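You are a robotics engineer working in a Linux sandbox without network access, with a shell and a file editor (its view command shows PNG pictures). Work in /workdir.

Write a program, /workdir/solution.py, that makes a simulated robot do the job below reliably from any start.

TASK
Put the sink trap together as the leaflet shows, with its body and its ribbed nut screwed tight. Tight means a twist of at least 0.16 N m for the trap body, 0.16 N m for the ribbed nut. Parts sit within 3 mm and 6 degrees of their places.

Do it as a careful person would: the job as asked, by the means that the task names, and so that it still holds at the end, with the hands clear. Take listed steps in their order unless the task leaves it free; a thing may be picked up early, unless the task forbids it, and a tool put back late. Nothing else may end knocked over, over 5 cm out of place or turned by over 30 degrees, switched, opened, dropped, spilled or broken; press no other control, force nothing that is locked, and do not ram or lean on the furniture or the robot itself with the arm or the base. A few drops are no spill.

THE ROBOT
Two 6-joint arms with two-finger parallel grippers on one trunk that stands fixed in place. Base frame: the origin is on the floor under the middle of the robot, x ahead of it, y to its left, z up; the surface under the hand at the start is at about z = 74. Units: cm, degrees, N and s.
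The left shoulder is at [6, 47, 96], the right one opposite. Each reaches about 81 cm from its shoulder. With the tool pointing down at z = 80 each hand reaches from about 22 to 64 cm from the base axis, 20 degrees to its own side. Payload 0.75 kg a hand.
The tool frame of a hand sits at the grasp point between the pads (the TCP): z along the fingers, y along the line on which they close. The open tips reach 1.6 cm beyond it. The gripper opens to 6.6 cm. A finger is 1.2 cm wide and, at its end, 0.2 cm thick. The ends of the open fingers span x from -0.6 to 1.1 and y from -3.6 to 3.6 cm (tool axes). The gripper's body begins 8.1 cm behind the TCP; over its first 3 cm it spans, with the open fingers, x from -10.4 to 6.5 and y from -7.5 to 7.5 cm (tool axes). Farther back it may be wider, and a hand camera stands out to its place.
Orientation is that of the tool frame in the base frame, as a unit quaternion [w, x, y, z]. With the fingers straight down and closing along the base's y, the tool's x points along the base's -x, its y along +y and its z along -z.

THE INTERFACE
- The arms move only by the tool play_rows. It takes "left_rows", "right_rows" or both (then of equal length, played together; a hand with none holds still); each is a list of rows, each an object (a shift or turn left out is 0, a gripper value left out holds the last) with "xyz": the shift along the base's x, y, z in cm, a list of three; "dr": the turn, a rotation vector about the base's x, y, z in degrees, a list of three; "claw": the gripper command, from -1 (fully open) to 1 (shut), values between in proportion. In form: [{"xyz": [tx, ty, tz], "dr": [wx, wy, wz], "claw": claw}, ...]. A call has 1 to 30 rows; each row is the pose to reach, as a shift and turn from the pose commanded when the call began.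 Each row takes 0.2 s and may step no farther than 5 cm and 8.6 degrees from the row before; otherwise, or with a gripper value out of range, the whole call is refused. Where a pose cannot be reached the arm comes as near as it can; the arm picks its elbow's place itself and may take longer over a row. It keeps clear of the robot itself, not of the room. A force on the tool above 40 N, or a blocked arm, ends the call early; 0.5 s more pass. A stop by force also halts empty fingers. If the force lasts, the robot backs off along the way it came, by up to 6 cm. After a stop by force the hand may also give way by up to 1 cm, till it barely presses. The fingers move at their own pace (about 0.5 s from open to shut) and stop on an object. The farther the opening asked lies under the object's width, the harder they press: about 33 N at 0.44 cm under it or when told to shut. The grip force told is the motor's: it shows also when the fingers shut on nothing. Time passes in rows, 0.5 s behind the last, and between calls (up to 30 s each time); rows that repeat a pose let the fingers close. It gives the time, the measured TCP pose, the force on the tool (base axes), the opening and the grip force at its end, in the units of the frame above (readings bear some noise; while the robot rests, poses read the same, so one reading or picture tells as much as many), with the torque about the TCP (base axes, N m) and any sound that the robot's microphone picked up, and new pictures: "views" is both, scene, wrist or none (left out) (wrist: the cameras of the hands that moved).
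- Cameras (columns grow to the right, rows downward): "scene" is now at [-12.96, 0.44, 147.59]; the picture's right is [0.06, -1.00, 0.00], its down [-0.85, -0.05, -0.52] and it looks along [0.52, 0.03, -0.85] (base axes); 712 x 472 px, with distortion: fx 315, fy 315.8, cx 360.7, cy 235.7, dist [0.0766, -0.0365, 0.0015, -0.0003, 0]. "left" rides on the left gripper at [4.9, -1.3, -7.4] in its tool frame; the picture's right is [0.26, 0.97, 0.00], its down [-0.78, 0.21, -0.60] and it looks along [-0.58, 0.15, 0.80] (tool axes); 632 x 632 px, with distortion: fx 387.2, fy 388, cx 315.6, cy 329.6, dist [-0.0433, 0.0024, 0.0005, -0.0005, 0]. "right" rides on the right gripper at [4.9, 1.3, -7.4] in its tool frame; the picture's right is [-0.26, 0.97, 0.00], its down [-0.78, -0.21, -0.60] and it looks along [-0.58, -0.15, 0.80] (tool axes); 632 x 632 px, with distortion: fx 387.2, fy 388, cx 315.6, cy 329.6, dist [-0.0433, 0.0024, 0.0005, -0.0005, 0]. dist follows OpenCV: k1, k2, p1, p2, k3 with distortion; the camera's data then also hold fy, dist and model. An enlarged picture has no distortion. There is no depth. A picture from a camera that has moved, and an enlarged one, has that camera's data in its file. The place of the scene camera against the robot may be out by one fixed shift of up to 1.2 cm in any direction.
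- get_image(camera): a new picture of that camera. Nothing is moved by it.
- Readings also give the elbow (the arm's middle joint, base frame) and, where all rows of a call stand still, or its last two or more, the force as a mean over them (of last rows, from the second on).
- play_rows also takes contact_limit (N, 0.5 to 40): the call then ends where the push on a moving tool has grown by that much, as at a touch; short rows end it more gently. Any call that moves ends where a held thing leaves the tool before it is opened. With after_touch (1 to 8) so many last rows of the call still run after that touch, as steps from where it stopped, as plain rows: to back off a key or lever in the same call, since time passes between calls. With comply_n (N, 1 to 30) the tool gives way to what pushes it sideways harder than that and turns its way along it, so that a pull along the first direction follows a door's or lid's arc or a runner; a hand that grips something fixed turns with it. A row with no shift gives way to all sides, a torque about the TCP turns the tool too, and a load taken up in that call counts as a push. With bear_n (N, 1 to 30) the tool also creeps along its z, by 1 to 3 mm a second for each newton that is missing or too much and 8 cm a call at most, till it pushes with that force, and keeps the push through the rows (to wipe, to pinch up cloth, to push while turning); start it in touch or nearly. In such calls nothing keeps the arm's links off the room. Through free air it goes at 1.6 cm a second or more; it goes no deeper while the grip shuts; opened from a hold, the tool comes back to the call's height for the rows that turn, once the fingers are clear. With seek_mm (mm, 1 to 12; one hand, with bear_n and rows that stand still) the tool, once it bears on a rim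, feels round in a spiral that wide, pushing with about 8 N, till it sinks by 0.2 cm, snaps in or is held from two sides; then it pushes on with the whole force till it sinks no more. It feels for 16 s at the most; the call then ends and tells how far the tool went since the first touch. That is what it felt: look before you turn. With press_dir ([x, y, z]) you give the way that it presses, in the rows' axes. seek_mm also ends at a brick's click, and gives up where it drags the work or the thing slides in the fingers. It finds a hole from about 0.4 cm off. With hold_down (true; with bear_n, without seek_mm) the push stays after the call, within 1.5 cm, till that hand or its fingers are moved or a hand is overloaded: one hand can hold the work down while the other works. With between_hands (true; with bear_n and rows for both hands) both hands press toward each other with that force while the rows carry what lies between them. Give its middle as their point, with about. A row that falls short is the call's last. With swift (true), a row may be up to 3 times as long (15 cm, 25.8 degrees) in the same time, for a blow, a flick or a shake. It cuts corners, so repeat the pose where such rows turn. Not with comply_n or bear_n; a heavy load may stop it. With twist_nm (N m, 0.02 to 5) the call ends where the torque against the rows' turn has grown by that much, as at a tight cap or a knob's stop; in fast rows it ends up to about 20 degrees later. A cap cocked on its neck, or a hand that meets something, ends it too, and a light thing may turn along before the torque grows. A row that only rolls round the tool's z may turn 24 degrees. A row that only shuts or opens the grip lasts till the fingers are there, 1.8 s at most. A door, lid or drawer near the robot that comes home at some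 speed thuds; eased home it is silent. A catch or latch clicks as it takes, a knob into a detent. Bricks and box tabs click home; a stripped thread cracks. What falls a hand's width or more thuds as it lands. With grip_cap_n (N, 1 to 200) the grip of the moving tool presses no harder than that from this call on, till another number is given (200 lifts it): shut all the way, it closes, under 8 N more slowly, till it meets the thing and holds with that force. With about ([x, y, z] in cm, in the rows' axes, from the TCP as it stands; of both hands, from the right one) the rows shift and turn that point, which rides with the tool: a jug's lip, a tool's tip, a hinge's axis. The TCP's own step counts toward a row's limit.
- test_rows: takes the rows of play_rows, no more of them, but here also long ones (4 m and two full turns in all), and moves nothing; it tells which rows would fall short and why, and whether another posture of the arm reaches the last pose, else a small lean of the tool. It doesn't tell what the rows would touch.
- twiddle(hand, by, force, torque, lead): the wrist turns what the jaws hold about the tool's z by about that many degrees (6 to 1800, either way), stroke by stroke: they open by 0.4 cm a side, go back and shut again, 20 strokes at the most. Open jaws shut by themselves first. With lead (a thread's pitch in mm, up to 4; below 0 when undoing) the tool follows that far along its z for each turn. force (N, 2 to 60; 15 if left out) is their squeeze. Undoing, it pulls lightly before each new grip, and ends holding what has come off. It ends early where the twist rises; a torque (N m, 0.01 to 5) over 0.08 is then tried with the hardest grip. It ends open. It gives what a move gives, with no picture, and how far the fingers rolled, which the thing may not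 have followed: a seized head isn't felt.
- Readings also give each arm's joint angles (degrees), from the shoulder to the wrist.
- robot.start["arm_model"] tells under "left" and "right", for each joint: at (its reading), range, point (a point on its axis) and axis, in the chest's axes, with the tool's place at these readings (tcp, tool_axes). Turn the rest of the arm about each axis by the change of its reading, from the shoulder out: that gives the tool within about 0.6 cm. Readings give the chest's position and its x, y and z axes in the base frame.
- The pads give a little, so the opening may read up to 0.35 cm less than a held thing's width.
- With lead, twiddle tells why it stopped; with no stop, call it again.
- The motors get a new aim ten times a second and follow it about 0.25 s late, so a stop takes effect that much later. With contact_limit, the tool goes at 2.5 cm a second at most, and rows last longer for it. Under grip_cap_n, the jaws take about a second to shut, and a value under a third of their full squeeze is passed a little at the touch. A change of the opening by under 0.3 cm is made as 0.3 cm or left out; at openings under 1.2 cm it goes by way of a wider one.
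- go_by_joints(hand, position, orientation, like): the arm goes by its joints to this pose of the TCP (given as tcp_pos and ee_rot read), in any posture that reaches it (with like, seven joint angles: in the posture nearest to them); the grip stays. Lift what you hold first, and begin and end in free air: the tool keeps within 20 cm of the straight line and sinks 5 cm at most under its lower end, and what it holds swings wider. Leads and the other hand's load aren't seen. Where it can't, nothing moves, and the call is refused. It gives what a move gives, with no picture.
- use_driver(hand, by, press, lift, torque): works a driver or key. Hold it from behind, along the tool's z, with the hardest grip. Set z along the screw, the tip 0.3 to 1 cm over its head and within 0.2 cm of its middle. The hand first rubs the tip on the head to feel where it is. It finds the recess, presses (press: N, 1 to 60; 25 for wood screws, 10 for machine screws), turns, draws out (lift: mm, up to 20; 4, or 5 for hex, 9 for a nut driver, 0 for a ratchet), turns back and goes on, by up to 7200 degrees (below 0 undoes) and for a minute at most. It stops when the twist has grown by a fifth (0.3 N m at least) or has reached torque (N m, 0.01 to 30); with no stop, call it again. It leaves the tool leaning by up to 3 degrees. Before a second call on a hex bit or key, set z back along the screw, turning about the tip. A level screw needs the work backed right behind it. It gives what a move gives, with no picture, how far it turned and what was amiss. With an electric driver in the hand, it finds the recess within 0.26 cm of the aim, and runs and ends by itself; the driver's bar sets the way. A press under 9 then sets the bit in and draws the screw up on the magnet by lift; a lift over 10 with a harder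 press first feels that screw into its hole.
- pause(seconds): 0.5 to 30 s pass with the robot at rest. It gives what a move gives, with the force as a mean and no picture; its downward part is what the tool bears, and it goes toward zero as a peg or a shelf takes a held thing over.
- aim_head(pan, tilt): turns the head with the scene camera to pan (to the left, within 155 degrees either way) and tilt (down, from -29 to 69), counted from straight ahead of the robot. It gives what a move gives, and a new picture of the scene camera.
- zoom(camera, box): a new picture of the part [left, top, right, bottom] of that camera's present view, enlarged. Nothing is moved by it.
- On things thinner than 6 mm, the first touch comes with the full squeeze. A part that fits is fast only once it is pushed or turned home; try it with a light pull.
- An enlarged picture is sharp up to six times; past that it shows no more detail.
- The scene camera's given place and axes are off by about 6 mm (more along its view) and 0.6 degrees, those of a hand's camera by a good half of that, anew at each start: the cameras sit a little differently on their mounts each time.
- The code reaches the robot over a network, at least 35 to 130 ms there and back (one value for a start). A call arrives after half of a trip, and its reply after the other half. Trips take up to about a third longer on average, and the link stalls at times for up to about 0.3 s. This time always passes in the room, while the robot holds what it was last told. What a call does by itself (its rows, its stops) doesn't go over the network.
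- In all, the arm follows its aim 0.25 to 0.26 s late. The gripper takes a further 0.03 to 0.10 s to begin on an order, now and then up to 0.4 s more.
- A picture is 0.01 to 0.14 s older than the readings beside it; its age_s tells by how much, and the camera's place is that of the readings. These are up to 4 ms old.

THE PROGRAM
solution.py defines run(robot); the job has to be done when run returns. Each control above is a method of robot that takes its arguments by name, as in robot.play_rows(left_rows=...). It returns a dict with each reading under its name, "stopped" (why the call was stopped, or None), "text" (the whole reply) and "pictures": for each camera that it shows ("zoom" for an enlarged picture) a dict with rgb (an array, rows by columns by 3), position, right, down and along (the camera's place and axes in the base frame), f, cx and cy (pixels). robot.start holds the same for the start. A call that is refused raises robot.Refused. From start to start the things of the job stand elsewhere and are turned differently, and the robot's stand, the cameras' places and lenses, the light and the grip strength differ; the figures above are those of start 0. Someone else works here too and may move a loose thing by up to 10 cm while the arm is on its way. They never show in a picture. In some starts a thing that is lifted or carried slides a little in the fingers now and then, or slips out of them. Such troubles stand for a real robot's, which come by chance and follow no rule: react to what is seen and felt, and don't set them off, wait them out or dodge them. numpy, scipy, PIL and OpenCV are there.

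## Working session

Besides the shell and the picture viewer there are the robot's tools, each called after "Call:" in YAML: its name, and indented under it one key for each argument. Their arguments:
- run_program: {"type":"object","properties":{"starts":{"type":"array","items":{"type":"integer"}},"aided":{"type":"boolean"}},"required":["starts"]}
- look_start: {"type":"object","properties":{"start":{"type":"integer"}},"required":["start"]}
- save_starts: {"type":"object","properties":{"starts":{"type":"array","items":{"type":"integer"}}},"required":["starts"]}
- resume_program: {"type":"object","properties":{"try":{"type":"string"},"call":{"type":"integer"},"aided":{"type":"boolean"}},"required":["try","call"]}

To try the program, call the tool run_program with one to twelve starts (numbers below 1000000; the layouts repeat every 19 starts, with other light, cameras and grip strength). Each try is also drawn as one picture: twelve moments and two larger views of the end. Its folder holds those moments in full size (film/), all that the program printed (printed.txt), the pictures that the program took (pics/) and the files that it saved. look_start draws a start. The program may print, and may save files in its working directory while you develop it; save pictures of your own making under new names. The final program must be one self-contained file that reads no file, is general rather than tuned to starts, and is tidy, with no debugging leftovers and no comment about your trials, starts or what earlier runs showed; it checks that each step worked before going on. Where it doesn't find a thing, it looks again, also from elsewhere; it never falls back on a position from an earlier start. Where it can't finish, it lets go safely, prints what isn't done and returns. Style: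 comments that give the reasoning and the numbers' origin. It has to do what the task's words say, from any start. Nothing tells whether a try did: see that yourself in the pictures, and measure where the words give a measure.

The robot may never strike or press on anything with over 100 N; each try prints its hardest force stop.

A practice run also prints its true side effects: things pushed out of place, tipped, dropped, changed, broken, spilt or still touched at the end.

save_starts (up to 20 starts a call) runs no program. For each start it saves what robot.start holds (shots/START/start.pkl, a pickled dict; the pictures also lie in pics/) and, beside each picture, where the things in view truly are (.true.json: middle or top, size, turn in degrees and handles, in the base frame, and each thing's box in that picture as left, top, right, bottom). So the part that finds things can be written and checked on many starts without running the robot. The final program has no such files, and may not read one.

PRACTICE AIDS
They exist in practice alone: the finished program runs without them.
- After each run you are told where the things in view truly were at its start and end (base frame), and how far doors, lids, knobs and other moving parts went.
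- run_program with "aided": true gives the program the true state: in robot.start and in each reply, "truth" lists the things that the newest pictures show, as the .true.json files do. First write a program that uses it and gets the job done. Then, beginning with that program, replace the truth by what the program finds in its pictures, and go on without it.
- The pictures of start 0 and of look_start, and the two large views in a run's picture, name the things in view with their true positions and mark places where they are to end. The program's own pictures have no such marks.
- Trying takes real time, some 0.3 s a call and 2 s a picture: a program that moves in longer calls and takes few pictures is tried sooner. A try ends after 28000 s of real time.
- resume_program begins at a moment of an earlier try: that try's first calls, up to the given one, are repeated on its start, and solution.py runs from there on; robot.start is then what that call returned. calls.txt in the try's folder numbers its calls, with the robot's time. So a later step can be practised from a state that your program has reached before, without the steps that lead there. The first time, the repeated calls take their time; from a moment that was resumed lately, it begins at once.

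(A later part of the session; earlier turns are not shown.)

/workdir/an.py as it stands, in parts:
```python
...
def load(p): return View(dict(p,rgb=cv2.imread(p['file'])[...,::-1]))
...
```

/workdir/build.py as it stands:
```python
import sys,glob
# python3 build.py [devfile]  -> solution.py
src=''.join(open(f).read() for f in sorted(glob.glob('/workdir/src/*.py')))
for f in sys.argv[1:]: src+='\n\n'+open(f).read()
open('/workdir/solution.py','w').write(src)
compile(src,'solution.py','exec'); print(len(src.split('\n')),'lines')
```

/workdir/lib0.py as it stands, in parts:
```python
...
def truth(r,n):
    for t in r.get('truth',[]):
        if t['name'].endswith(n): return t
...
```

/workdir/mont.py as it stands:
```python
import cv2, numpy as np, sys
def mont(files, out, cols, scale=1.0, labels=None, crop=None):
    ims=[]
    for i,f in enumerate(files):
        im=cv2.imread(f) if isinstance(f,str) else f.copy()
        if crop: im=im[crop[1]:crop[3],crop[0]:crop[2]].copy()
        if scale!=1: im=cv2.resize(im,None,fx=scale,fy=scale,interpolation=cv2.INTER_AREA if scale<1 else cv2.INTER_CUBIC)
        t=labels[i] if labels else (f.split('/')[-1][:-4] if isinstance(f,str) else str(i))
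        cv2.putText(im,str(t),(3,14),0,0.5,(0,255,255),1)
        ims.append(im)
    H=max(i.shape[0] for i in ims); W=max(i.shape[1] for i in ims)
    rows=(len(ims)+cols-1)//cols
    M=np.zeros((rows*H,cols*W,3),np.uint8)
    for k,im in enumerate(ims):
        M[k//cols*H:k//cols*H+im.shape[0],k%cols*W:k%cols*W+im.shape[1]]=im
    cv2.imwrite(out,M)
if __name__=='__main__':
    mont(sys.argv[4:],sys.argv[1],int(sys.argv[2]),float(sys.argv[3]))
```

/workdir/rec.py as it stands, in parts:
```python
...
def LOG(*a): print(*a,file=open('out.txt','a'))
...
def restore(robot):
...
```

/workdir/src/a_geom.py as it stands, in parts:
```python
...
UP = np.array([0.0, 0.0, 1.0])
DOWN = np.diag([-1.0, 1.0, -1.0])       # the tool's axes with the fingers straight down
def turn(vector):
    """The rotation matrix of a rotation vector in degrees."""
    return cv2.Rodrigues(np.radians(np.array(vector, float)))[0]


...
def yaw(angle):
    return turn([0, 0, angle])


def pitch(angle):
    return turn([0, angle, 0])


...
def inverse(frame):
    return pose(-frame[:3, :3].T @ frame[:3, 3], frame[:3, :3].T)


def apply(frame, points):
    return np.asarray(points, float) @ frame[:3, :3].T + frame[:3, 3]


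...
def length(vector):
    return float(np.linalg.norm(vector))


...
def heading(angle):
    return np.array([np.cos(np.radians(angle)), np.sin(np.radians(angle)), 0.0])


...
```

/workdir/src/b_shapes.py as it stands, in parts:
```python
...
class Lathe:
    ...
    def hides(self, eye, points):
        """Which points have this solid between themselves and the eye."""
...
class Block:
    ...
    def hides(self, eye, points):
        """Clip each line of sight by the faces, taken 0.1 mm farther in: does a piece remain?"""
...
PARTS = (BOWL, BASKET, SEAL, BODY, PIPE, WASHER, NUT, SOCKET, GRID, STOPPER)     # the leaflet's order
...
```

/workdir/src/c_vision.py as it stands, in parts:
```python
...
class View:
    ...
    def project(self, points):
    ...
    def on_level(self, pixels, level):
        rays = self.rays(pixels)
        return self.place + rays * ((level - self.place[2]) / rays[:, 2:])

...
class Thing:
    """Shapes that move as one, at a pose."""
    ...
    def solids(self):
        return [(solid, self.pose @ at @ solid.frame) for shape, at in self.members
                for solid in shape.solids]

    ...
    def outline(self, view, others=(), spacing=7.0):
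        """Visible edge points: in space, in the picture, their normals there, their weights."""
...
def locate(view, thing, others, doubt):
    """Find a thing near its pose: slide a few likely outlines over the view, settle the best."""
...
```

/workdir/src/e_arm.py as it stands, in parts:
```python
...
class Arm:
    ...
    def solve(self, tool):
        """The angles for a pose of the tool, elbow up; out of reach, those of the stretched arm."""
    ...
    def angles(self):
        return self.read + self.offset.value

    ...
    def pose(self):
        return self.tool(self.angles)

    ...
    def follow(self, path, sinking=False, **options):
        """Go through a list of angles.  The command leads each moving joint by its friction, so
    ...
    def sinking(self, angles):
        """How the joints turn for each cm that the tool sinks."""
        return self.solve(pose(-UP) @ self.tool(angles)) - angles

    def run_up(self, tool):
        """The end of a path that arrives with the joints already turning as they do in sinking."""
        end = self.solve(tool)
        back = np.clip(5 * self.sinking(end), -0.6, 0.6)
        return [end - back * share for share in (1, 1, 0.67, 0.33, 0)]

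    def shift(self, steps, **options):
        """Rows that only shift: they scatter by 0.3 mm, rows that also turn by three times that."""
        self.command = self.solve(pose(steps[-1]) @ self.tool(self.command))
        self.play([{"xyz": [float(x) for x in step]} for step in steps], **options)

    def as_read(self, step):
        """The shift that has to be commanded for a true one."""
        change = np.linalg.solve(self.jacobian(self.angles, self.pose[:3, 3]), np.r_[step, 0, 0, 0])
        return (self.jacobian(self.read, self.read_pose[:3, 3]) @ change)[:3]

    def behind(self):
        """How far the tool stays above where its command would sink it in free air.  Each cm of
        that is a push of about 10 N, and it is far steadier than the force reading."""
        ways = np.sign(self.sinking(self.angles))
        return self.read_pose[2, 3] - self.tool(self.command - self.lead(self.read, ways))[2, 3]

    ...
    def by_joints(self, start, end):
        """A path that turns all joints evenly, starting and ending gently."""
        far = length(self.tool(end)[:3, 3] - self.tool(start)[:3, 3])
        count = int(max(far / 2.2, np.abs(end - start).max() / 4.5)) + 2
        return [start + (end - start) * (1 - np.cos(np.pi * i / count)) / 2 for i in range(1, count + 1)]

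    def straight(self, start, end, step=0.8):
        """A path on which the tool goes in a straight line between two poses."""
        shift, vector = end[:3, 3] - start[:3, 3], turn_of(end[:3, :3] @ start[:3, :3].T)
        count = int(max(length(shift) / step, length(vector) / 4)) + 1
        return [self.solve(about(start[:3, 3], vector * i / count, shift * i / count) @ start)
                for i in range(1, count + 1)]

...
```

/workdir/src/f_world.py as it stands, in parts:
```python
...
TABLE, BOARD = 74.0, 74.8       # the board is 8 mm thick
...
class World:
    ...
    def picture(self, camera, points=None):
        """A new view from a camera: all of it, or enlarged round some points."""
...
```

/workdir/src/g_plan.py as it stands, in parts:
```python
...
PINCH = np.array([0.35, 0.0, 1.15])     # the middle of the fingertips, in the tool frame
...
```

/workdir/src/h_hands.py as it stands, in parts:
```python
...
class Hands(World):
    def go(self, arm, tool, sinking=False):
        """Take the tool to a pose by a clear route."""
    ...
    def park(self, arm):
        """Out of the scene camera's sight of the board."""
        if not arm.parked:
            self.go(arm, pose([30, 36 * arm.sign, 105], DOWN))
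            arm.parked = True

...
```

```bash
cd /workdir && python3 - <<'EOF'
import pickle,json,glob,numpy as np
np.set_printoptions(precision=1,suppress=True,linewidth=200)
for s in range(19):
    d=pickle.load(open(f'shots/{s}/start.pkl','rb'))
    T={}
    for f in glob.glob(f'shots/{s}/pics/*.true.json'):
        j=json.load(open(f)); j=j if isinstance(j,list) else j.get('things',j)
        for t in j: T[t['name'].split()[-1]]=t
    print(s,np.array(d['left_tcp_pos']),np.array(d['right_tcp_pos']),d['head pan, tilt'],'board',T['board']['centre'][:2],T['board']['yaw'],'body',T['body']['centre'][:2],T['body']['yaw'],'pipe',T.get('pipe',{}).get('centre',[0,0])[:2], np.array(d['chest position']))
EOF
python3 mont.py v/m1.png 2 1 runs/010_start20/pics/00[6-9]_zoom.png
```

```text
0 [34.3  8.8 97.4] [ 42.6 -32.8 100.8] [3.2, 58.6] board [38.0, -3.5] -90.0 body [37.2, 7.7] -85.0 pipe [50.6, 2.9] [-0. -0. 96.]
1 [ 34.5   8.  103.3] [ 35.4 -22.2 107.4] [-2.1, 55.0] board [38.0, 1.5] -90.0 body [49.1, 17.2] 6.0 pipe [51.0, 40.2] [-0.  0. 96.]
2 [ 35.2   3.6 100.5] [ 30.9 -32.1 101.5] [-15.6, 47.0] board [43.0, -8.5] -90.0 body [56.4, 21.6] -147.0 pipe [56.2, -3.0] [-0. -0. 96.]
3 [39.7 13.2 97.5] [ 31.6 -16.1 104.9] [-14.9, 57.1] board [43.0, -8.5] -90.0 body [38.0, 25.7] -127.0 pipe [55.8, 28.4] [-0.  0. 96.]
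4 [34.3  8.8 97.4] [ 26.1 -12.7 108.4] [-4.8, 57.8] board [43.0, 1.5] -90.0 body [56.1, 31.9] 51.0 pipe [43.1, 10.2] [ 0.  0. 96.]
5 [ 28.3   6.7 106. ] [ 30.1 -18.7 110.5] [5.6, 49.5] board [43.0, -3.5] -90.0 body [46.8, 9.8] 162.0 pipe [51.8, 37.6] [-0.  0. 96.]
6 [ 36.5  20.4 102.5] [ 28.1  -7.  104.8] [4.3, 47.7] board [43.0, 1.5] -90.0 body [48.4, 21.4] -71.0 pipe [56.0, 38.6] [ 0.  0. 96.]
7 [ 28.1   7.3 104.8] [ 34.2 -24.  110.2] [6.6, 62.4] board [38.0, 1.5] -90.0 body [51.2, 38.6] 83.0 pipe [31.1, 6.2] [ 0. -0. 96.]
8 [ 27.8   8.3 106.7] [ 35.3 -22.4 107.8] [-6.5, 57.2] board [48.0, -8.5] -90.0 body [50.8, 0.7] -22.0 pipe [63.1, 26.5] [ 0.  0. 96.]
9 [34.6  7.5 97.4] [ 34.3 -23.8 109.8] [1.8, 58.5] board [43.0, -3.5] -90.0 body [54.3, 29.3] -180.0 pipe [37.4, 29.5] [-0.  0. 96.]
10 [34.3  8.9 97.4] [ 40.4 -21.1 100.3] [-5.1, 45.1] board [43.0, -3.5] -90.0 body [34.1, 25.7] 136.0 pipe [53.3, 3.0] [ 0.  0. 96.]
11 [34.1  9.4 97.4] [ 35.4 -22.3 105.3] [14.2, 50.0] board [38.0, -3.5] -90.0 body [55.7, 29.9] 23.0 pipe [45.9, 7.8] [ 0. -0. 96.]
12 [ 26.5  11.9 108.6] [ 35.6 -21.9 107. ] [5.9, 52.5] board [43.0, 1.5] -90.0 body [45.4, 23.2] 86.0 pipe [54.4, 11.7] [ 0.  0. 96.]
13 [34.8  6.8 97.4] [ 31.1 -16.9 108.6] [-0.1, 40.1] board [43.0, -3.5] -90.0 body [48.1, 29.6] 66.0 pipe [51.9, 5.1] [ 0. -0. 96.]
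14 [ 33.5  11.7 103.9] [ 25.9 -12.9 109.6] [10.5, 50.4] board [38.0, 1.5] -90.0 body [38.7, 22.7] -139.0 pipe [42.3, 9.0] [ 0. -0. 96.]
15 [ 34.    9.9 103.1] [ 26.8 -11.  107.9] [9.0, 54.7] board [43.0, -8.5] -90.0 body [53.8, 14.1] -36.0 pipe [57.2, 26.0] [ 0. -0. 96.]
16 [ 33.1  12.7 105.4] [ 33.6 -11.  101.3] [4.6, 54.3] board [53.0, 1.5] -90.0 body [56.5, 21.9] 16.0 pipe [67.5, 34.6] [-0. -0. 96.]
17 [33.2 12.2 99.6] [ 32.2 -14.8 106.1] [-1.7, 46.2] board [38.0, 1.5] -90.0 body [41.3, 20.6] -33.0 pipe [37.1, 35.7] [ 0. -0. 96.]
18 [ 37.7  18.1 100.4] [ 33.1 -12.5 102.8] [10.6, 58.4] board [43.0, -3.5] -90.0 body [44.0, 22.2] 13.0 pipe [38.9, 2.1] [ 0.  0. 96.]
```

View /workdir/v/m1.png

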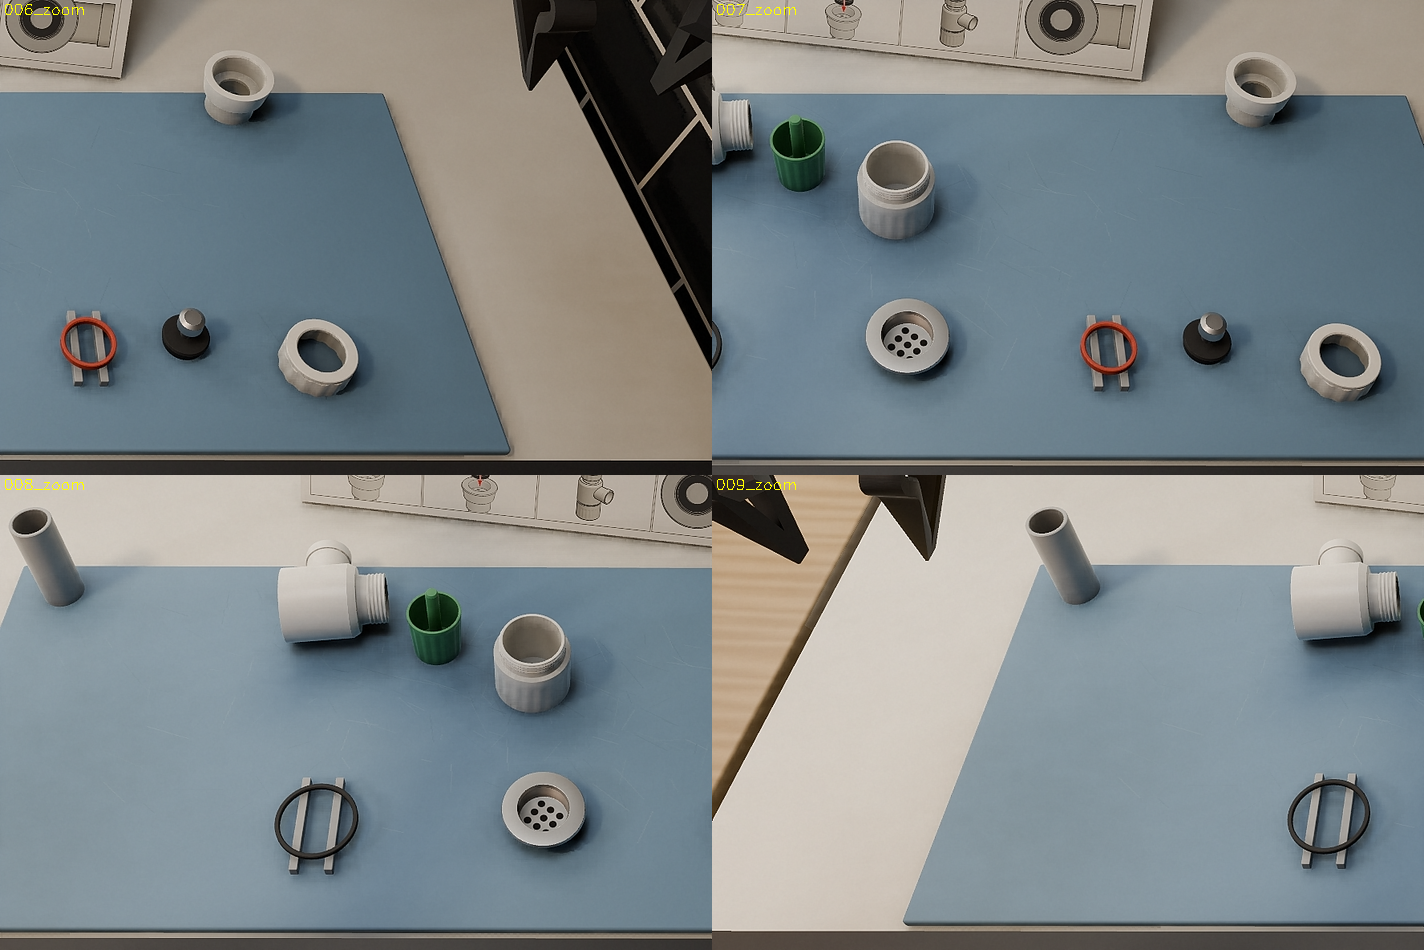

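```bash
cd /workdir && cat > p12.py <<'EOF'
def probe(robot):
    W=Hands(robot)
    for a in W.arms: a.follow(a.by_joints(a.angles,a.solve(pose([30,38*a.sign,107],DOWN)))); a.parked=True
    W.picture(W.scene); c=np.array(robot.truth['board']['centre'])
    for y in (-33,-11,11,33):
        W.picture(W.scene,np.array([(c[0]+x,c[1]+y+dy,z) for x,z in((-21,TABLE),(21,TABLE+6)) for dy in(-17,17)]))
    pickle.dump(robot.truth,open('truth.pkl','wb'))
EOF
python3 build.py rec.py pc.py p12.py
```

```text
1398 lines
```

Call:
run_program:
  starts: [38,39,40,41,42,43,44,45,46,47]
  aided: true

```text
start 38: the program ran to its end; ended at 11 s after 10 calls; force stops 0; side effects: none; picture: runs/038_start38/film.png
truly, at the start (base frame, cm): dirt basket middle [37.0, 23.5, 78.2], turned -109.0 degrees; trap seal middle [29.5, 11.5, 75.8], turned -90.0 degrees; inlet pipe middle [50.6, 2.9, 79.0], turned 33.0 degrees; pipe washer middle [29.5, -18.5, 75.9], turned -90.0 degrees; waste socket middle [49.8, -4.6, 76.8], turned 70.0 degrees; waste grid middle [39.1, -20.7, 75.7], turned 122.0 degrees; waste stopper middle [40.8, -41.9, 76.4], turned 60.0 degrees; trap body middle [37.2, 7.7, 77.4], turned -85.0 degrees; ribbed nut middle [48.6, -31.0, 75.9], turned 177.0 degrees; trap bowl middle [42.0, -3.5, 77.6], turned -90.0 degrees; prep board middle [38.0, -3.5, 74.8], turned -90.0 degrees; leaflet middle [67.8, 5.3, 87.3], turned -92.0 degrees
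truly, at the end (base frame, cm): dirt basket middle [37.0, 23.5, 78.2], turned -109.0 degrees; trap seal middle [29.5, 11.5, 75.8], turned -90.0 degrees; inlet pipe middle [50.6, 2.9, 79.0], turned 33.0 degrees; pipe washer middle [29.5, -18.5, 75.9], turned -90.0 degrees; waste socket middle [49.8, -4.6, 76.8], turned 70.0 degrees; waste grid middle [39.1, -20.7, 75.7], turned 122.0 degrees; waste stopper middle [40.8, -41.9, 76.4], turned 60.0 degrees; trap body middle [37.2, 7.7, 77.4], turned -85.0 degrees; ribbed nut middle [48.6, -31.0, 75.9], turned 177.0 degrees

start 39: the program ran to its end; ended at 10 s after 10 calls; force stops 0; side effects: none; picture: runs/038_start39/film.png
truly, at the start (base frame, cm): dirt basket middle [45.5, 9.1, 78.2], turned 125.0 degrees; trap seal middle [29.5, 16.5, 75.8], turned -90.0 degrees; inlet pipe middle [51.0, 40.2, 79.0], turned 58.0 degrees; pipe washer middle [29.5, -13.5, 75.9], turned -90.0 degrees; waste socket middle [52.3, -27.9, 76.8], turned -42.0 degrees; waste grid middle [30.1, 0.6, 75.7], turned -37.0 degrees; waste stopper middle [30.3, -20.6, 76.4], turned 95.0 degrees; trap body middle [49.1, 17.2, 77.4], turned 6.0 degrees; ribbed nut middle [28.4, -29.5, 75.9], turned 14.0 degrees; trap bowl middle [42.0, 1.5, 77.6], turned -90.0 degrees; prep board middle [38.0, 1.5, 74.8], turned -90.0 degrees; leaflet middle [68.3, 0.2, 87.3], turned -98.0 degrees
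truly, at the end (base frame, cm): dirt basket middle [45.5, 9.1, 78.2], turned 125.0 degrees; trap seal middle [29.5, 16.5, 75.8], turned -90.0 degrees; inlet pipe middle [51.0, 40.2, 79.0], turned 58.0 degrees; pipe washer middle [29.5, -13.5, 75.9], turned -90.0 degrees; waste socket middle [52.3, -27.9, 76.8], turned -42.0 degrees; waste grid middle [30.1, 0.6, 75.7], turned -37.0 degrees; waste stopper middle [30.3, -20.6, 76.4], turned 95.0 degrees; trap body middle [49.1, 17.2, 77.4], turned 6.0 degrees; ribbed nut middle [28.4, -29.5, 75.9], turned 14.0 degrees

start 40: the program ran to its end; ended at 11 s after 10 calls; force stops 0; side effects: none; picture: runs/038_start40/film.png
truly, at the start (base frame, cm): dirt basket middle [39.8, 22.8, 78.2], turned 151.0 degrees; trap seal middle [34.5, 6.5, 75.8], turned -90.0 degrees; inlet pipe middle [56.2, -3.0, 79.0], turned -78.0 degrees; pipe washer middle [34.5, -23.5, 75.9], turned -90.0 degrees; waste socket middle [42.4, -47.5, 76.8], turned -65.0 degrees; waste grid middle [55.4, -38.7, 75.7], turned 102.0 degrees; waste stopper middle [35.2, -14.9, 76.4], turned -168.0 degrees; trap body middle [56.4, 21.6, 77.4], turned -147.0 degrees; ribbed nut middle [43.8, -38.8, 75.9], turned 164.0 degrees; trap bowl middle [47.0, -8.5, 77.6], turned -90.0 degrees; prep board middle [43.0, -8.5, 74.8], turned -90.0 degrees; leaflet middle [70.8, -16.8, 87.3], turned -91.0 degrees
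truly, at the end (base frame, cm): dirt basket middle [39.8, 22.8, 78.2], turned 151.0 degrees; trap seal middle [34.5, 6.5, 75.8], turned -90.0 degrees; inlet pipe middle [56.2, -3.0, 79.0], turned -78.0 degrees; pipe washer middle [34.5, -23.5, 75.9], turned -90.0 degrees; waste socket middle [42.4, -47.5, 76.8], turned -65.0 degrees; waste grid middle [55.4, -38.7, 75.7], turned 102.0 degrees; waste stopper middle [35.2, -14.9, 76.4], turned -168.0 degrees; trap body middle [56.4, 21.6, 77.4], turned -147.0 degrees; ribbed nut middle [43.8, -38.8, 75.9], turned 164.0 degrees

start 41: the program ran to its end; ended at 10 s after 10 calls; force stops 0; side effects: none; picture: runs/038_start41/film.png
truly, at the start (base frame, cm): dirt basket middle [52.8, 3.8, 78.2], turned 10.0 degrees; trap seal middle [34.5, 6.5, 75.8], turned -90.0 degrees; inlet pipe middle [55.8, 28.4, 79.0], turned 153.0 degrees; pipe washer middle [34.5, -23.5, 75.9], turned -90.0 degrees; waste socket middle [34.8, -5.7, 76.8], turned -177.0 degrees; waste grid middle [33.0, -43.3, 75.7], turned 95.0 degrees; waste stopper middle [49.0, -22.6, 76.4], turned 29.0 degrees; trap body middle [38.0, 25.7, 77.4], turned -127.0 degrees; ribbed nut middle [55.4, -15.5, 75.9], turned -80.0 degrees; trap bowl middle [47.0, -8.5, 77.6], turned -90.0 degrees; prep board middle [43.0, -8.5, 74.8], turned -90.0 degrees; leaflet middle [73.4, -3.2, 87.3], turned -92.0 degrees
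truly, at the end (base frame, cm): dirt basket middle [52.8, 3.8, 78.2], turned 10.0 degrees; trap seal middle [34.5, 6.5, 75.8], turned -90.0 degrees; inlet pipe middle [55.8, 28.4, 79.0], turned 153.0 degrees; pipe washer middle [34.5, -23.5, 75.9], turned -90.0 degrees; waste socket middle [34.8, -5.7, 76.8], turned -177.0 degrees; waste grid middle [33.0, -43.3, 75.7], turned 95.0 degrees; waste stopper middle [49.0, -22.6, 76.4], turned 29.0 degrees; trap body middle [38.0, 25.7, 77.4], turned -127.0 degrees; ribbed nut middle [55.4, -15.5, 75.9], turned -80.0 degrees

start 42: the program ran to its end; ended at 11 s after 10 calls; force stops 0; side effects: none; picture: runs/038_start42/film.png
truly, at the start (base frame, cm): dirt basket middle [37.0, 33.3, 78.2], turned -107.0 degrees; trap seal middle [34.5, 16.5, 75.8], turned -90.0 degrees; inlet pipe middle [43.1, 10.2, 79.0], turned -158.0 degrees; pipe washer middle [34.5, -13.5, 75.9], turned -90.0 degrees; waste socket middle [51.7, -26.4, 76.8], turned 171.0 degrees; waste grid middle [34.0, 1.4, 75.7], turned 83.0 degrees; waste stopper middle [53.9, -8.9, 76.4], turned -10.0 degrees; trap body middle [56.1, 31.9, 77.4], turned 51.0 degrees; ribbed nut middle [44.0, -41.9, 75.8], turned -58.0 degrees; trap bowl middle [47.0, 1.5, 77.6], turned -90.0 degrees; prep board middle [43.0, 1.5, 74.8], turned -90.0 degrees; leaflet middle [72.1, 0.4, 87.3], turned -87.0 degrees
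truly, at the end (base frame, cm): dirt basket middle [37.0, 33.3, 78.2], turned -107.0 degrees; trap seal middle [34.5, 16.5, 75.8], turned -90.0 degrees; inlet pipe middle [43.1, 10.2, 79.0], turned -158.0 degrees; pipe washer middle [34.5, -13.5, 75.9], turned -90.0 degrees; waste socket middle [51.7, -26.4, 76.8], turned 171.0 degrees; waste grid middle [34.0, 1.4, 75.7], turned 83.0 degrees; waste stopper middle [53.9, -8.9, 76.4], turned -10.0 degrees; trap body middle [56.1, 31.9, 77.4], turned 51.0 degrees; ribbed nut middle [44.0, -41.9, 75.8], turned -58.0 degrees

start 43: the program ran to its end; ended at 10 s after 10 calls; force stops 0; side effects: none; picture: runs/038_start43/film.png
truly, at the start (base frame, cm): dirt basket middle [39.8, -5.7, 78.2], turned 165.0 degrees; trap seal middle [34.5, 11.5, 75.8], turned -90.0 degrees; inlet pipe middle [51.8, 37.6, 79.0], turned -52.0 degrees; pipe washer middle [34.5, -18.5, 75.9], turned -90.0 degrees; waste socket middle [52.5, -14.7, 76.8], turned 33.0 degrees; waste grid middle [52.8, -33.8, 75.7], turned -158.0 degrees; waste stopper middle [37.7, -37.0, 76.4], turned -56.0 degrees; trap body middle [46.8, 9.8, 77.4], turned 162.0 degrees; ribbed nut middle [32.3, -25.6, 75.9], turned 16.0 degrees; trap bowl middle [47.0, -3.5, 77.6], turned -90.0 degrees; prep board middle [43.0, -3.5, 74.8], turned -90.0 degrees; leaflet middle [72.7, -5.5, 87.3], turned -87.0 degrees
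truly, at the end (base frame, cm): dirt basket middle [39.8, -5.7, 78.2], turned 165.0 degrees; trap seal middle [34.5, 11.5, 75.8], turned -90.0 degrees; inlet pipe middle [51.8, 37.6, 79.0], turned -52.0 degrees; pipe washer middle [34.5, -18.5, 75.9], turned -90.0 degrees; waste socket middle [52.5, -14.7, 76.8], turned 33.0 degrees; waste grid middle [52.8, -33.8, 75.7], turned -158.0 degrees; waste stopper middle [37.7, -37.0, 76.4], turned -56.0 degrees; trap body middle [46.8, 9.8, 77.4], turned 162.0 degrees; ribbed nut middle [32.3, -25.6, 75.9], turned 16.0 degrees

start 44: the program ran to its end; ended at 10 s after 10 calls; force stops 0; side effects: none; picture: runs/038_start44/film.png
truly, at the start (base frame, cm): dirt basket middle [38.4, 33.5, 78.2], turned 126.0 degrees; trap seal middle [34.5, 16.5, 75.8], turned -90.0 degrees; inlet pipe middle [56.0, 38.6, 79.0], turned -144.0 degrees; pipe washer middle [34.5, -13.5, 75.9], turned -90.0 degrees; waste socket middle [50.5, -36.9, 76.8], turned -131.0 degrees; waste grid middle [51.5, -22.0, 75.7], turned 137.0 degrees; waste stopper middle [47.1, -5.8, 76.4], turned 10.0 degrees; trap body middle [48.4, 21.4, 77.4], turned -71.0 degrees; ribbed nut middle [38.2, -2.2, 75.9], turned -168.0 degrees; trap bowl middle [47.0, 1.5, 77.6], turned -90.0 degrees; prep board middle [43.0, 1.5, 74.8], turned -90.0 degrees; leaflet middle [72.3, 9.1, 87.3], turned -93.0 degrees
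truly, at the end (base frame, cm): dirt basket middle [38.4, 33.5, 78.2], turned 126.0 degrees; trap seal middle [34.5, 16.5, 75.8], turned -90.0 degrees; inlet pipe middle [56.0, 38.6, 79.0], turned -144.0 degrees; pipe washer middle [34.5, -13.5, 75.9], turned -90.0 degrees; waste socket middle [50.5, -36.9, 76.8], turned -131.0 degrees; waste grid middle [51.5, -22.0, 75.7], turned 137.0 degrees; waste stopper middle [47.1, -5.8, 76.4], turned 10.0 degrees; trap body middle [48.4, 21.4, 77.4], turned -71.0 degrees; ribbed nut middle [38.2, -2.2, 75.9], turned -168.0 degrees

start 45: the program ran to its end; ended at 10 s after 10 calls; force stops 0; side effects: none; picture: runs/038_start45/film.png
truly, at the start (base frame, cm): dirt basket middle [42.5, 31.5, 78.2], turned -172.0 degrees; trap seal middle [29.5, 16.5, 75.8], turned -90.0 degrees; inlet pipe middle [31.1, 6.2, 79.0], turned -109.0 degrees; pipe washer middle [29.5, -13.5, 75.9], turned -90.0 degrees; waste socket middle [41.6, -7.5, 76.8], turned -117.0 degrees; waste grid middle [46.1, -27.4, 75.7], turned -132.0 degrees; waste stopper middle [34.8, -24.7, 76.4], turned -126.0 degrees; trap body middle [51.2, 38.6, 77.4], turned 83.0 degrees; ribbed nut middle [30.3, -39.1, 75.9], turned 147.0 degrees; trap bowl middle [42.0, 1.5, 77.6], turned -90.0 degrees; prep board middle [38.0, 1.5, 74.8], turned -90.0 degrees; leaflet middle [66.5, -8.0, 87.3], turned -92.0 degrees
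truly, at the end (base frame, cm): dirt basket middle [42.5, 31.5, 78.2], turned -172.0 degrees; trap seal middle [29.5, 16.5, 75.8], turned -90.0 degrees; inlet pipe middle [31.1, 6.2, 79.0], turned -109.0 degrees; pipe washer middle [29.5, -13.5, 75.9], turned -90.0 degrees; waste socket middle [41.6, -7.5, 76.8], turned -117.0 degrees; waste grid middle [46.1, -27.4, 75.7], turned -132.0 degrees; waste stopper middle [34.8, -24.7, 76.4], turned -126.0 degrees; trap body middle [51.2, 38.6, 77.4], turned 83.0 degrees; ribbed nut middle [30.3, -39.1, 75.9], turned 147.0 degrees

start 46: the program ran to its end; ended at 11 s after 10 calls; force stops 0; side effects: none; picture: runs/038_start46/film.png
truly, at the start (base frame, cm): dirt basket middle [55.6, 32.2, 78.2], turned -7.0 degrees; trap seal middle [39.5, 6.5, 75.8], turned -90.0 degrees; inlet pipe middle [63.1, 26.5, 79.0], turned -12.0 degrees; pipe washer middle [39.5, -23.5, 75.9], turned -90.0 degrees; waste socket middle [48.3, -40.4, 76.8], turned -122.0 degrees; waste grid middle [38.1, -46.3, 75.7], turned 115.0 degrees; waste stopper middle [38.3, -29.0, 76.4], turned 114.0 degrees; trap body middle [50.8, 0.7, 77.4], turned -22.0 degrees; ribbed nut middle [37.6, -12.6, 75.9], turned -58.0 degrees; trap bowl middle [52.0, -8.5, 77.6], turned -90.0 degrees; prep board middle [48.0, -8.5, 74.8], turned -90.0 degrees
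truly, at the end (base frame, cm): dirt basket middle [55.6, 32.2, 78.2], turned -7.0 degrees; trap seal middle [39.5, 6.5, 75.8], turned -90.0 degrees; inlet pipe middle [63.1, 26.5, 79.0], turned -12.0 degrees; pipe washer middle [39.5, -23.5, 75.9], turned -90.0 degrees; waste socket middle [48.3, -40.4, 76.8], turned -122.0 degrees; waste grid middle [38.1, -46.3, 75.7], turned 115.0 degrees; waste stopper middle [38.3, -29.0, 76.4], turned 114.0 degrees; trap body middle [50.8, 0.7, 77.4], turned -22.0 degrees; ribbed nut middle [37.6, -12.6, 75.9], turned -58.0 degrees

start 47: the program ran to its end; ended at 10 s after 10 calls; force stops 0; side effects: none; picture: runs/038_start47/film.png
truly, at the start (base frame, cm): dirt basket middle [48.1, 4.7, 78.2], turned -178.0 degrees; trap seal middle [34.5, 11.5, 75.8], turned -90.0 degrees; inlet pipe middle [37.4, 29.5, 79.0], turned -52.0 degrees; pipe washer middle [34.5, -18.5, 75.9], turned -90.0 degrees; waste socket middle [32.7, -36.1, 76.8], turned -147.0 degrees; waste grid middle [34.9, -7.6, 75.7], turned -120.0 degrees; waste stopper middle [57.3, -32.6, 76.4], turned -66.0 degrees; trap body middle [54.3, 29.3, 77.4], turned 180.0 degrees; ribbed nut middle [31.6, -27.5, 75.9], turned -34.0 degrees; trap bowl middle [47.0, -3.5, 77.6], turned -90.0 degrees; prep board middle [43.0, -3.5, 74.8], turned -90.0 degrees; leaflet middle [73.1, 5.5, 87.3], turned -92.0 degrees
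truly, at the end (base frame, cm): dirt basket middle [48.1, 4.7, 78.2], turned -178.0 degrees; trap seal middle [34.5, 11.5, 75.8], turned -90.0 degrees; inlet pipe middle [37.4, 29.5, 79.0], turned -52.0 degrees; pipe washer middle [34.5, -18.5, 75.9], turned -90.0 degrees; waste socket middle [32.7, -36.1, 76.8], turned -147.0 degrees; waste grid middle [34.9, -7.6, 75.7], turned -120.0 degrees; waste stopper middle [57.3, -32.6, 76.4], turned -66.0 degrees; trap body middle [54.3, 29.3, 77.4], turned 180.0 degrees; ribbed nut middle [31.6, -27.5, 75.9], turned -34.0 degrees
```

```bash
cd /workdir && cat > off.py <<'EOF'
# offline helpers: a fake robot that replays the survey pictures of a run
import pickle,glob,json,sys,time,os
exec(''.join(open(f).read() for f in sorted(glob.glob('/workdir/src/*.py'))))
np.set_printoptions(precision=2,suppress=True,linewidth=200)
def loadpic(f):
    d=json.load(open(f[:-4]+'.json')); d['rgb']=cv2.imread(f)[:,:,::-1].copy(); return d
def truepose(t):
    c=np.array(t['centre'])
    if not t['name'].endswith('body') or t['tilt']<45: return pose([c[0],c[1],t['foot_top_z'][0]])
    A=yaw(t['yaw'])@turn([90,0,0])@yaw(-11)
    return pose(c-A@[1.43,0,4],A)
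class Replay:
    class Refused(Exception): pass
    def __init__(s,d):
        s.log=pickle.load(open(d+'/log.pkl','rb')); s.start=dict(s.log[0][2]); s.d=d
        s.start['pictures']={k:loadpic(f'{d}/pics/000_{k}.png') for k in ('left','right','scene')}
        s.scene=sorted(glob.glob(d+'/pics/*_scene.png')); s.zooms=sorted(glob.glob(d+'/pics/*_zoom.png'))[:4]; s.k=0
        s.truth={}
        for n,k,c in s.log[:12]:
            for t in c.get('truth') or []: s.truth.setdefault(t['name'].split()[-1],t)
        s.last=[c for n,k,c in s.log if n=='get_image'][0]
    def go_by_joints(s,**k): return s.last
    def play_rows(s,**k): return s.last
    def aim_head(s,**k): return {'pictures':{'scene':loadpic(s.scene[1])}}
    def get_image(s,**k): return {'pictures':{'scene':loadpic(s.scene[2])}}
    def zoom(s,**k):
        s.k+=1; return {'pictures':{'zoom':loadpic(s.zooms[(s.k-1)%4])}}
def draw(view,things,name):
    im=cv2.cvtColor(view.rgb,cv2.COLOR_RGB2BGR)
    for t in things:
        for u,v in t.outline(view,things)[1]: cv2.circle(im,(int(u*8),int(v*8)),5,(0,0,255),-1,16,3)
    cv2.imwrite(name,im)
EOF
cat > t11.py <<'EOF'
exec(open('off.py').read())
F={s:[] for s in PARTS}
for d in sorted(glob.glob('runs/038_*')):
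    r=Replay(d); W=Hands(r); v=W.picture(W.scene)
    im=np.log(cv2.blur(v.rgb,(3,3)).astype(np.float32)+10); blue=im[...,2]-im[...,0]
    n,lab,st,_=cv2.connectedComponentsWithStats((blue>.2).astype(np.uint8)); k=1+st[1:,4].argmax()
    px=np.argwhere(lab==k)[:,::-1].astype(float); p=v.on_level(px,BOARD); c=np.array(r.truth['board']['centre'])
    ref=np.median(im[lab==k],0); tab=v.project([[c[0]+18,c[1]+30,74],[c[0],c[1]-46,74]]).astype(int)
    print(d[-7:],'blue',np.percentile(blue[lab==k],[2,50]),'table',blue[tab[:,1],tab[:,0]],(np.percentile(p[:,:2],[.5,99.5],axis=0)-c[:2]).ravel(),np.exp(ref))
    views=[W.picture(W.scene,np.array([c])) for _ in range(4)]; out=[]
    for s in PARTS:
        t=Thing([(s,np.eye(4))],truepose(r.truth[s.name])); v=min(views,key=lambda v:length(v.project(t.middle)[0]-[356,236]))
        locate(v,t,[],np.diag(np.square([1,1,.05,.3,.3,3]))); 
        pts=apply(t.pose,s.skin); keep=np.ones(len(pts),bool)
        for so,at in t.solids(): keep&=~so.hides(apply(inverse(at),v.place),apply(inverse(at),pts))
        u=np.round(v.project(pts[keep])).astype(int); col=np.median(np.log(v.rgb[u[:,1],u[:,0]]+10.),0)-ref
        F[s].append(np.r_[col.mean(),col[0]-col[2],col[1]-col.mean(),t.match]); out.append('%.2f'%t.match)
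for s in PARTS: a=np.array(F[s]); print(s.name,a.mean(0),a.min(0),a.max(0))
EOF
python3 t11.py
```

```text
Traceback (most recent call last):
  File "/workdir/t11.py", line 4, in <module>
    r=Replay(d); W=Hands(r); v=W.picture(W.scene)
                   ~~~~~^^^
  File "<string>", line 854, in __init__
  File "<string>", line 732, in settle
  File "<string>", line 701, in call
  File "<string>", line 633, in note
  File "<string>", line 632, in reading
KeyError: 'left_ee_rot'
```

```bash
cd /workdir && sed -i "s/s.last=\[c for n,k,c in s.log if n=='get_image'\]\[0\]/s.last=[c for n,k,c in s.log[:6] if n=='play_rows'][-1]/" off.py && python3 t11.py
```

```text
start38 blue [0.21 0.26] table [-0.11 -0.22] [-15.56 -41.36  15.54  28.78] [ 93. 112. 121.]
start39 blue [0.2  0.29] table [-0.08 -0.16] [-16.5  -44.    14.65  40.44] [ 96. 117. 128.]
start40 blue [0.2  0.26] table [-0.08 -0.14] [-16.15 -42.14  14.43  32.2 ] [113. 134. 148.]
start41 blue [0.2  0.25] table [ 0.08 -0.16] [-13.85 -43.94  17.54   1.26] [115. 135. 148.]
start42 blue [0.24 0.39] table [ 0.   -0.11] [-15.17 -42.48  15.8   41.06] [ 96. 125. 143.]
start43 blue [0.2  0.26] table [-0.06 -0.05] [-15.08 -44.49  15.53  12.62] [102. 121. 134.]
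start44 blue [0.21 0.27] table [-0.08 -0.15] [-16.43 -43.86  14.56  20.53] [120. 145. 158.]
start45 blue [0.2  0.25] table [-0.11 -0.2 ] [-14.79 -40.22  15.73  15.83] [ 91. 108. 117.]
start46 blue [0.2  0.27] table [ 0.02 -0.08] [-14.6  -43.17  16.72  33.88] [127. 152. 168.]
start47 blue [0.21 0.32] table [-0.09 -0.11] [-16.91 -43.12  14.27  41.49] [105. 130. 146.]
bowl [ 0.05  0.32 -0.03  0.74] [-0.11  0.24 -0.04  0.66] [ 0.18  0.41 -0.01  0.8 ]
basket [-0.69  0.07  0.23  0.64] [-0.83 -0.02  0.17  0.59] [-0.47  0.18  0.29  0.68]
seal [-0.81  0.27 -0.02  0.87] [-0.94  0.2  -0.04  0.79] [-0.63  0.32 -0.01  0.93]
body [ 0.34  0.34 -0.02  0.6 ] [ 0.24  0.31 -0.03  0.49] [ 0.42  0.41 -0.02  0.73]
pipe [-0.16  0.27 -0.02  0.69] [-0.36  0.15 -0.03  0.6 ] [0.01 0.33 0.01 0.8 ]
washer [-0.41  1.14 -0.16  0.65] [-0.48  1.06 -0.19  0.59] [-0.35  1.23 -0.14  0.71]
nut [-0.05  0.33 -0.02  0.69] [-0.25  0.2  -0.04  0.3 ] [ 0.17  0.46 -0.    0.8 ]
socket [ 0.04  0.39 -0.02  0.68] [-0.06  0.31 -0.03  0.62] [ 0.17  0.46 -0.    0.73]
grid [-0.33  0.37 -0.02  0.6 ] [-0.74  0.29 -0.03  0.49] [-0.03  0.42 -0.    0.65]
stopper [-0.9   0.21 -0.02  0.77] [-1.05  0.05 -0.05  0.72] [-0.44  0.37  0.01  0.81]
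```

```bash
cd /workdir && cat > t12.py <<'EOF'
exec(open('off.py').read())
ims=[]
for d in sorted(glob.glob('runs/038_*'))[1:9:2]+['runs/038_start43','runs/038_start46']:
    r=Replay(d); rgb=loadpic(r.scene[2])['rgb']
    im=np.log(cv2.blur(rgb,(3,3)).astype(np.float32)+10); blue=im[...,2]-im[...,0]
    a=np.clip(128+blue*300,0,255).astype(np.uint8)
    ims.append(np.hstack([rgb[120:330,100:620,::-1],cv2.applyColorMap(a,cv2.COLORMAP_JET)[120:330,100:620]]))
cv2.imwrite('v/m1.png',np.vstack(ims))
EOF
python3 t12.py
```

```text
(no output)
```

View /workdir/v/m1.png

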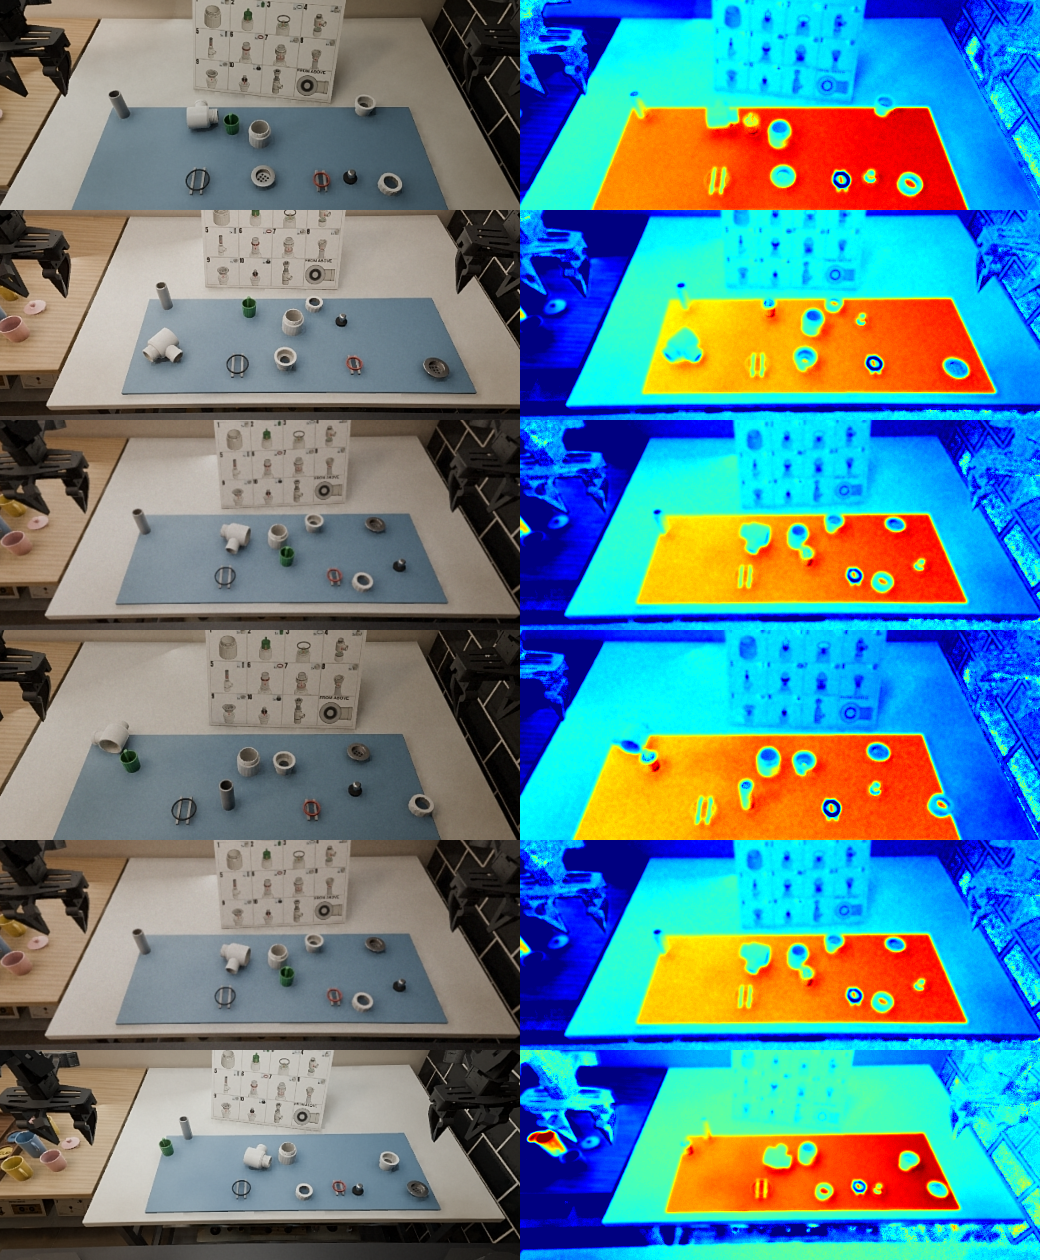

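```bash
cd /workdir && cat > p13.py <<'EOF'
def glide2(self, goal, point=(0,0,0), within=0.03, longest=1.0):
    out=[]
    for _ in range(12):
        here = apply(self.pose, point); miss = goal - here
        if miss[2] > -0.08: break
        outward = heading(self.angles[0]); across = np.cross(UP, outward)
        sideways = miss @ across * (abs(miss @ across) > within)
        step = 0.7 * (miss @ outward) * outward + sideways * across
        step[2] = min(max(miss[2], -np.clip(-0.4 * miss[2], 0.25, longest)), -0.12)
        nudge = across * np.sign(sideways) * self.slack
        step = self.as_read(step)
        self.shift([0.5 * step + nudge, step + nudge, step + nudge, step])
        overshoot = ((apply(self.pose, point) - here) @ across - sideways) * np.sign(sideways)
        self.slack = float(np.clip(self.slack - 0.25 * overshoot, 0.03, 0.25))
        out.append(np.r_[100*(goal-apply(self.pose,point))@yaw(self.angles[0]),100*self.behind(),self.force[2]])
    return out
def steps(self,tool):
    out=[]; start=self.pose
    for h in (1.2,.6,0):
        self.follow(self.straight(pose((h+.7)*UP)@tool,pose(h*UP)@tool,.25),sinking=True)
        out.append(np.r_[100*(apply(tool,PINCH)+h*UP-apply(self.pose,PINCH))@yaw(self.angles[0]),100*self.behind(),self.force[2]])
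    return out
def probe(robot):
    W,label,_=restore(robot); res=[]
    f=lambda o:' '.join('%.0f,%.0f,%.0f(%.0f|%.0f)'%tuple(x) for x in o)
    for arm in W.arms:
      for r,z,slant,dy in ((26,77,0,0),(34,77,10,0),(42,77,25,0),(50,77,0,0),(56,77,25,0),(64,77,35,0),(48,78,45,50),(55,82,25,0),(55,87,0,0),(55,91,25,0),(55,97,0,0),(55,97,25,0),(58,95,10,0),(55,87,60,0)):
        b=-arm.sign*18; p=arm.shoulder*[1,1,0]+r*heading(b)+z*UP
        if r>52: b=-arm.sign*42; p=arm.shoulder*[1,1,0]+r*heading(b)+z*UP
        A=yaw(b+dy*arm.sign)@pitch(-slant)@DOWN; T=pose(p-A@PINCH,A)
        try:
            W.go(arm,pose(2*UP)@T,sinking=True); f0=arm.force[2]; b0=arm.behind()
            LOG(arm.side[0],r,z,slant,arm.sinking(arm.angles)[[1,2,4]],'f0 %.0f b0 %.2f'%(f0,b0)); LOG('   G',f(glide2(arm,p,PINCH)))
            arm.follow(arm.run_up(pose(2*UP)@T),sinking=True); LOG('   F',f(steps(arm,T)))
        except Trouble as e: LOG(r,z,slant,e)
      W.park(arm)
EOF
python3 build.py rec.py pc.py p13.py
```

```text
1427 lines
```

Call:
resume_program:
  try: "037_start19"
  call: 627
  aided: true

```text
start 19: the program ran to its end; ended at 1591 s after 267 calls; force stops 0; side effects: none; picture: runs/039_start19/film.png
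truly, at the start (base frame, cm): dirt basket middle [37.0, 23.5, 78.2], turned -110.0 degrees; trap seal middle [29.5, 11.5, 75.8], turned -90.0 degrees; inlet pipe middle [50.6, 2.9, 79.0], turned 33.0 degrees; pipe washer middle [29.5, -18.5, 75.9], turned -90.0 degrees; waste socket middle [49.8, -4.6, 76.8], turned 69.0 degrees; waste grid middle [39.1, -20.7, 75.7], turned 122.0 degrees; waste stopper middle [40.8, -41.9, 76.4], turned 60.0 degrees; trap body middle [37.2, 7.7, 77.4], turned -85.0 degrees; ribbed nut middle [48.6, -31.0, 75.9], turned 177.0 degrees; trap bowl middle [42.0, -3.5, 77.6], turned -90.0 degrees; prep board middle [38.0, -3.5, 74.8], turned -90.0 degrees; leaflet middle [67.9, 5.2, 87.3], turned -92.0 degrees
truly, at the end (base frame, cm): inlet pipe middle [33.5, -1.2, 89.4], turned -98.0 degrees; waste socket middle [33.5, -1.2, 93.9], turned 79.0 degrees; waste grid middle [33.5, -1.2, 95.2], turned -48.0 degrees; waste stopper middle [33.5, -1.2, 96.2], turned -110.0 degrees; trap body middle [32.4, -0.3, 83.4], turned 142.0 degrees; ribbed nut middle [33.5, -1.2, 87.3], turned -145.0 degrees; trap bowl middle [33.5, -1.2, 77.6], turned 171.0 degrees
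```

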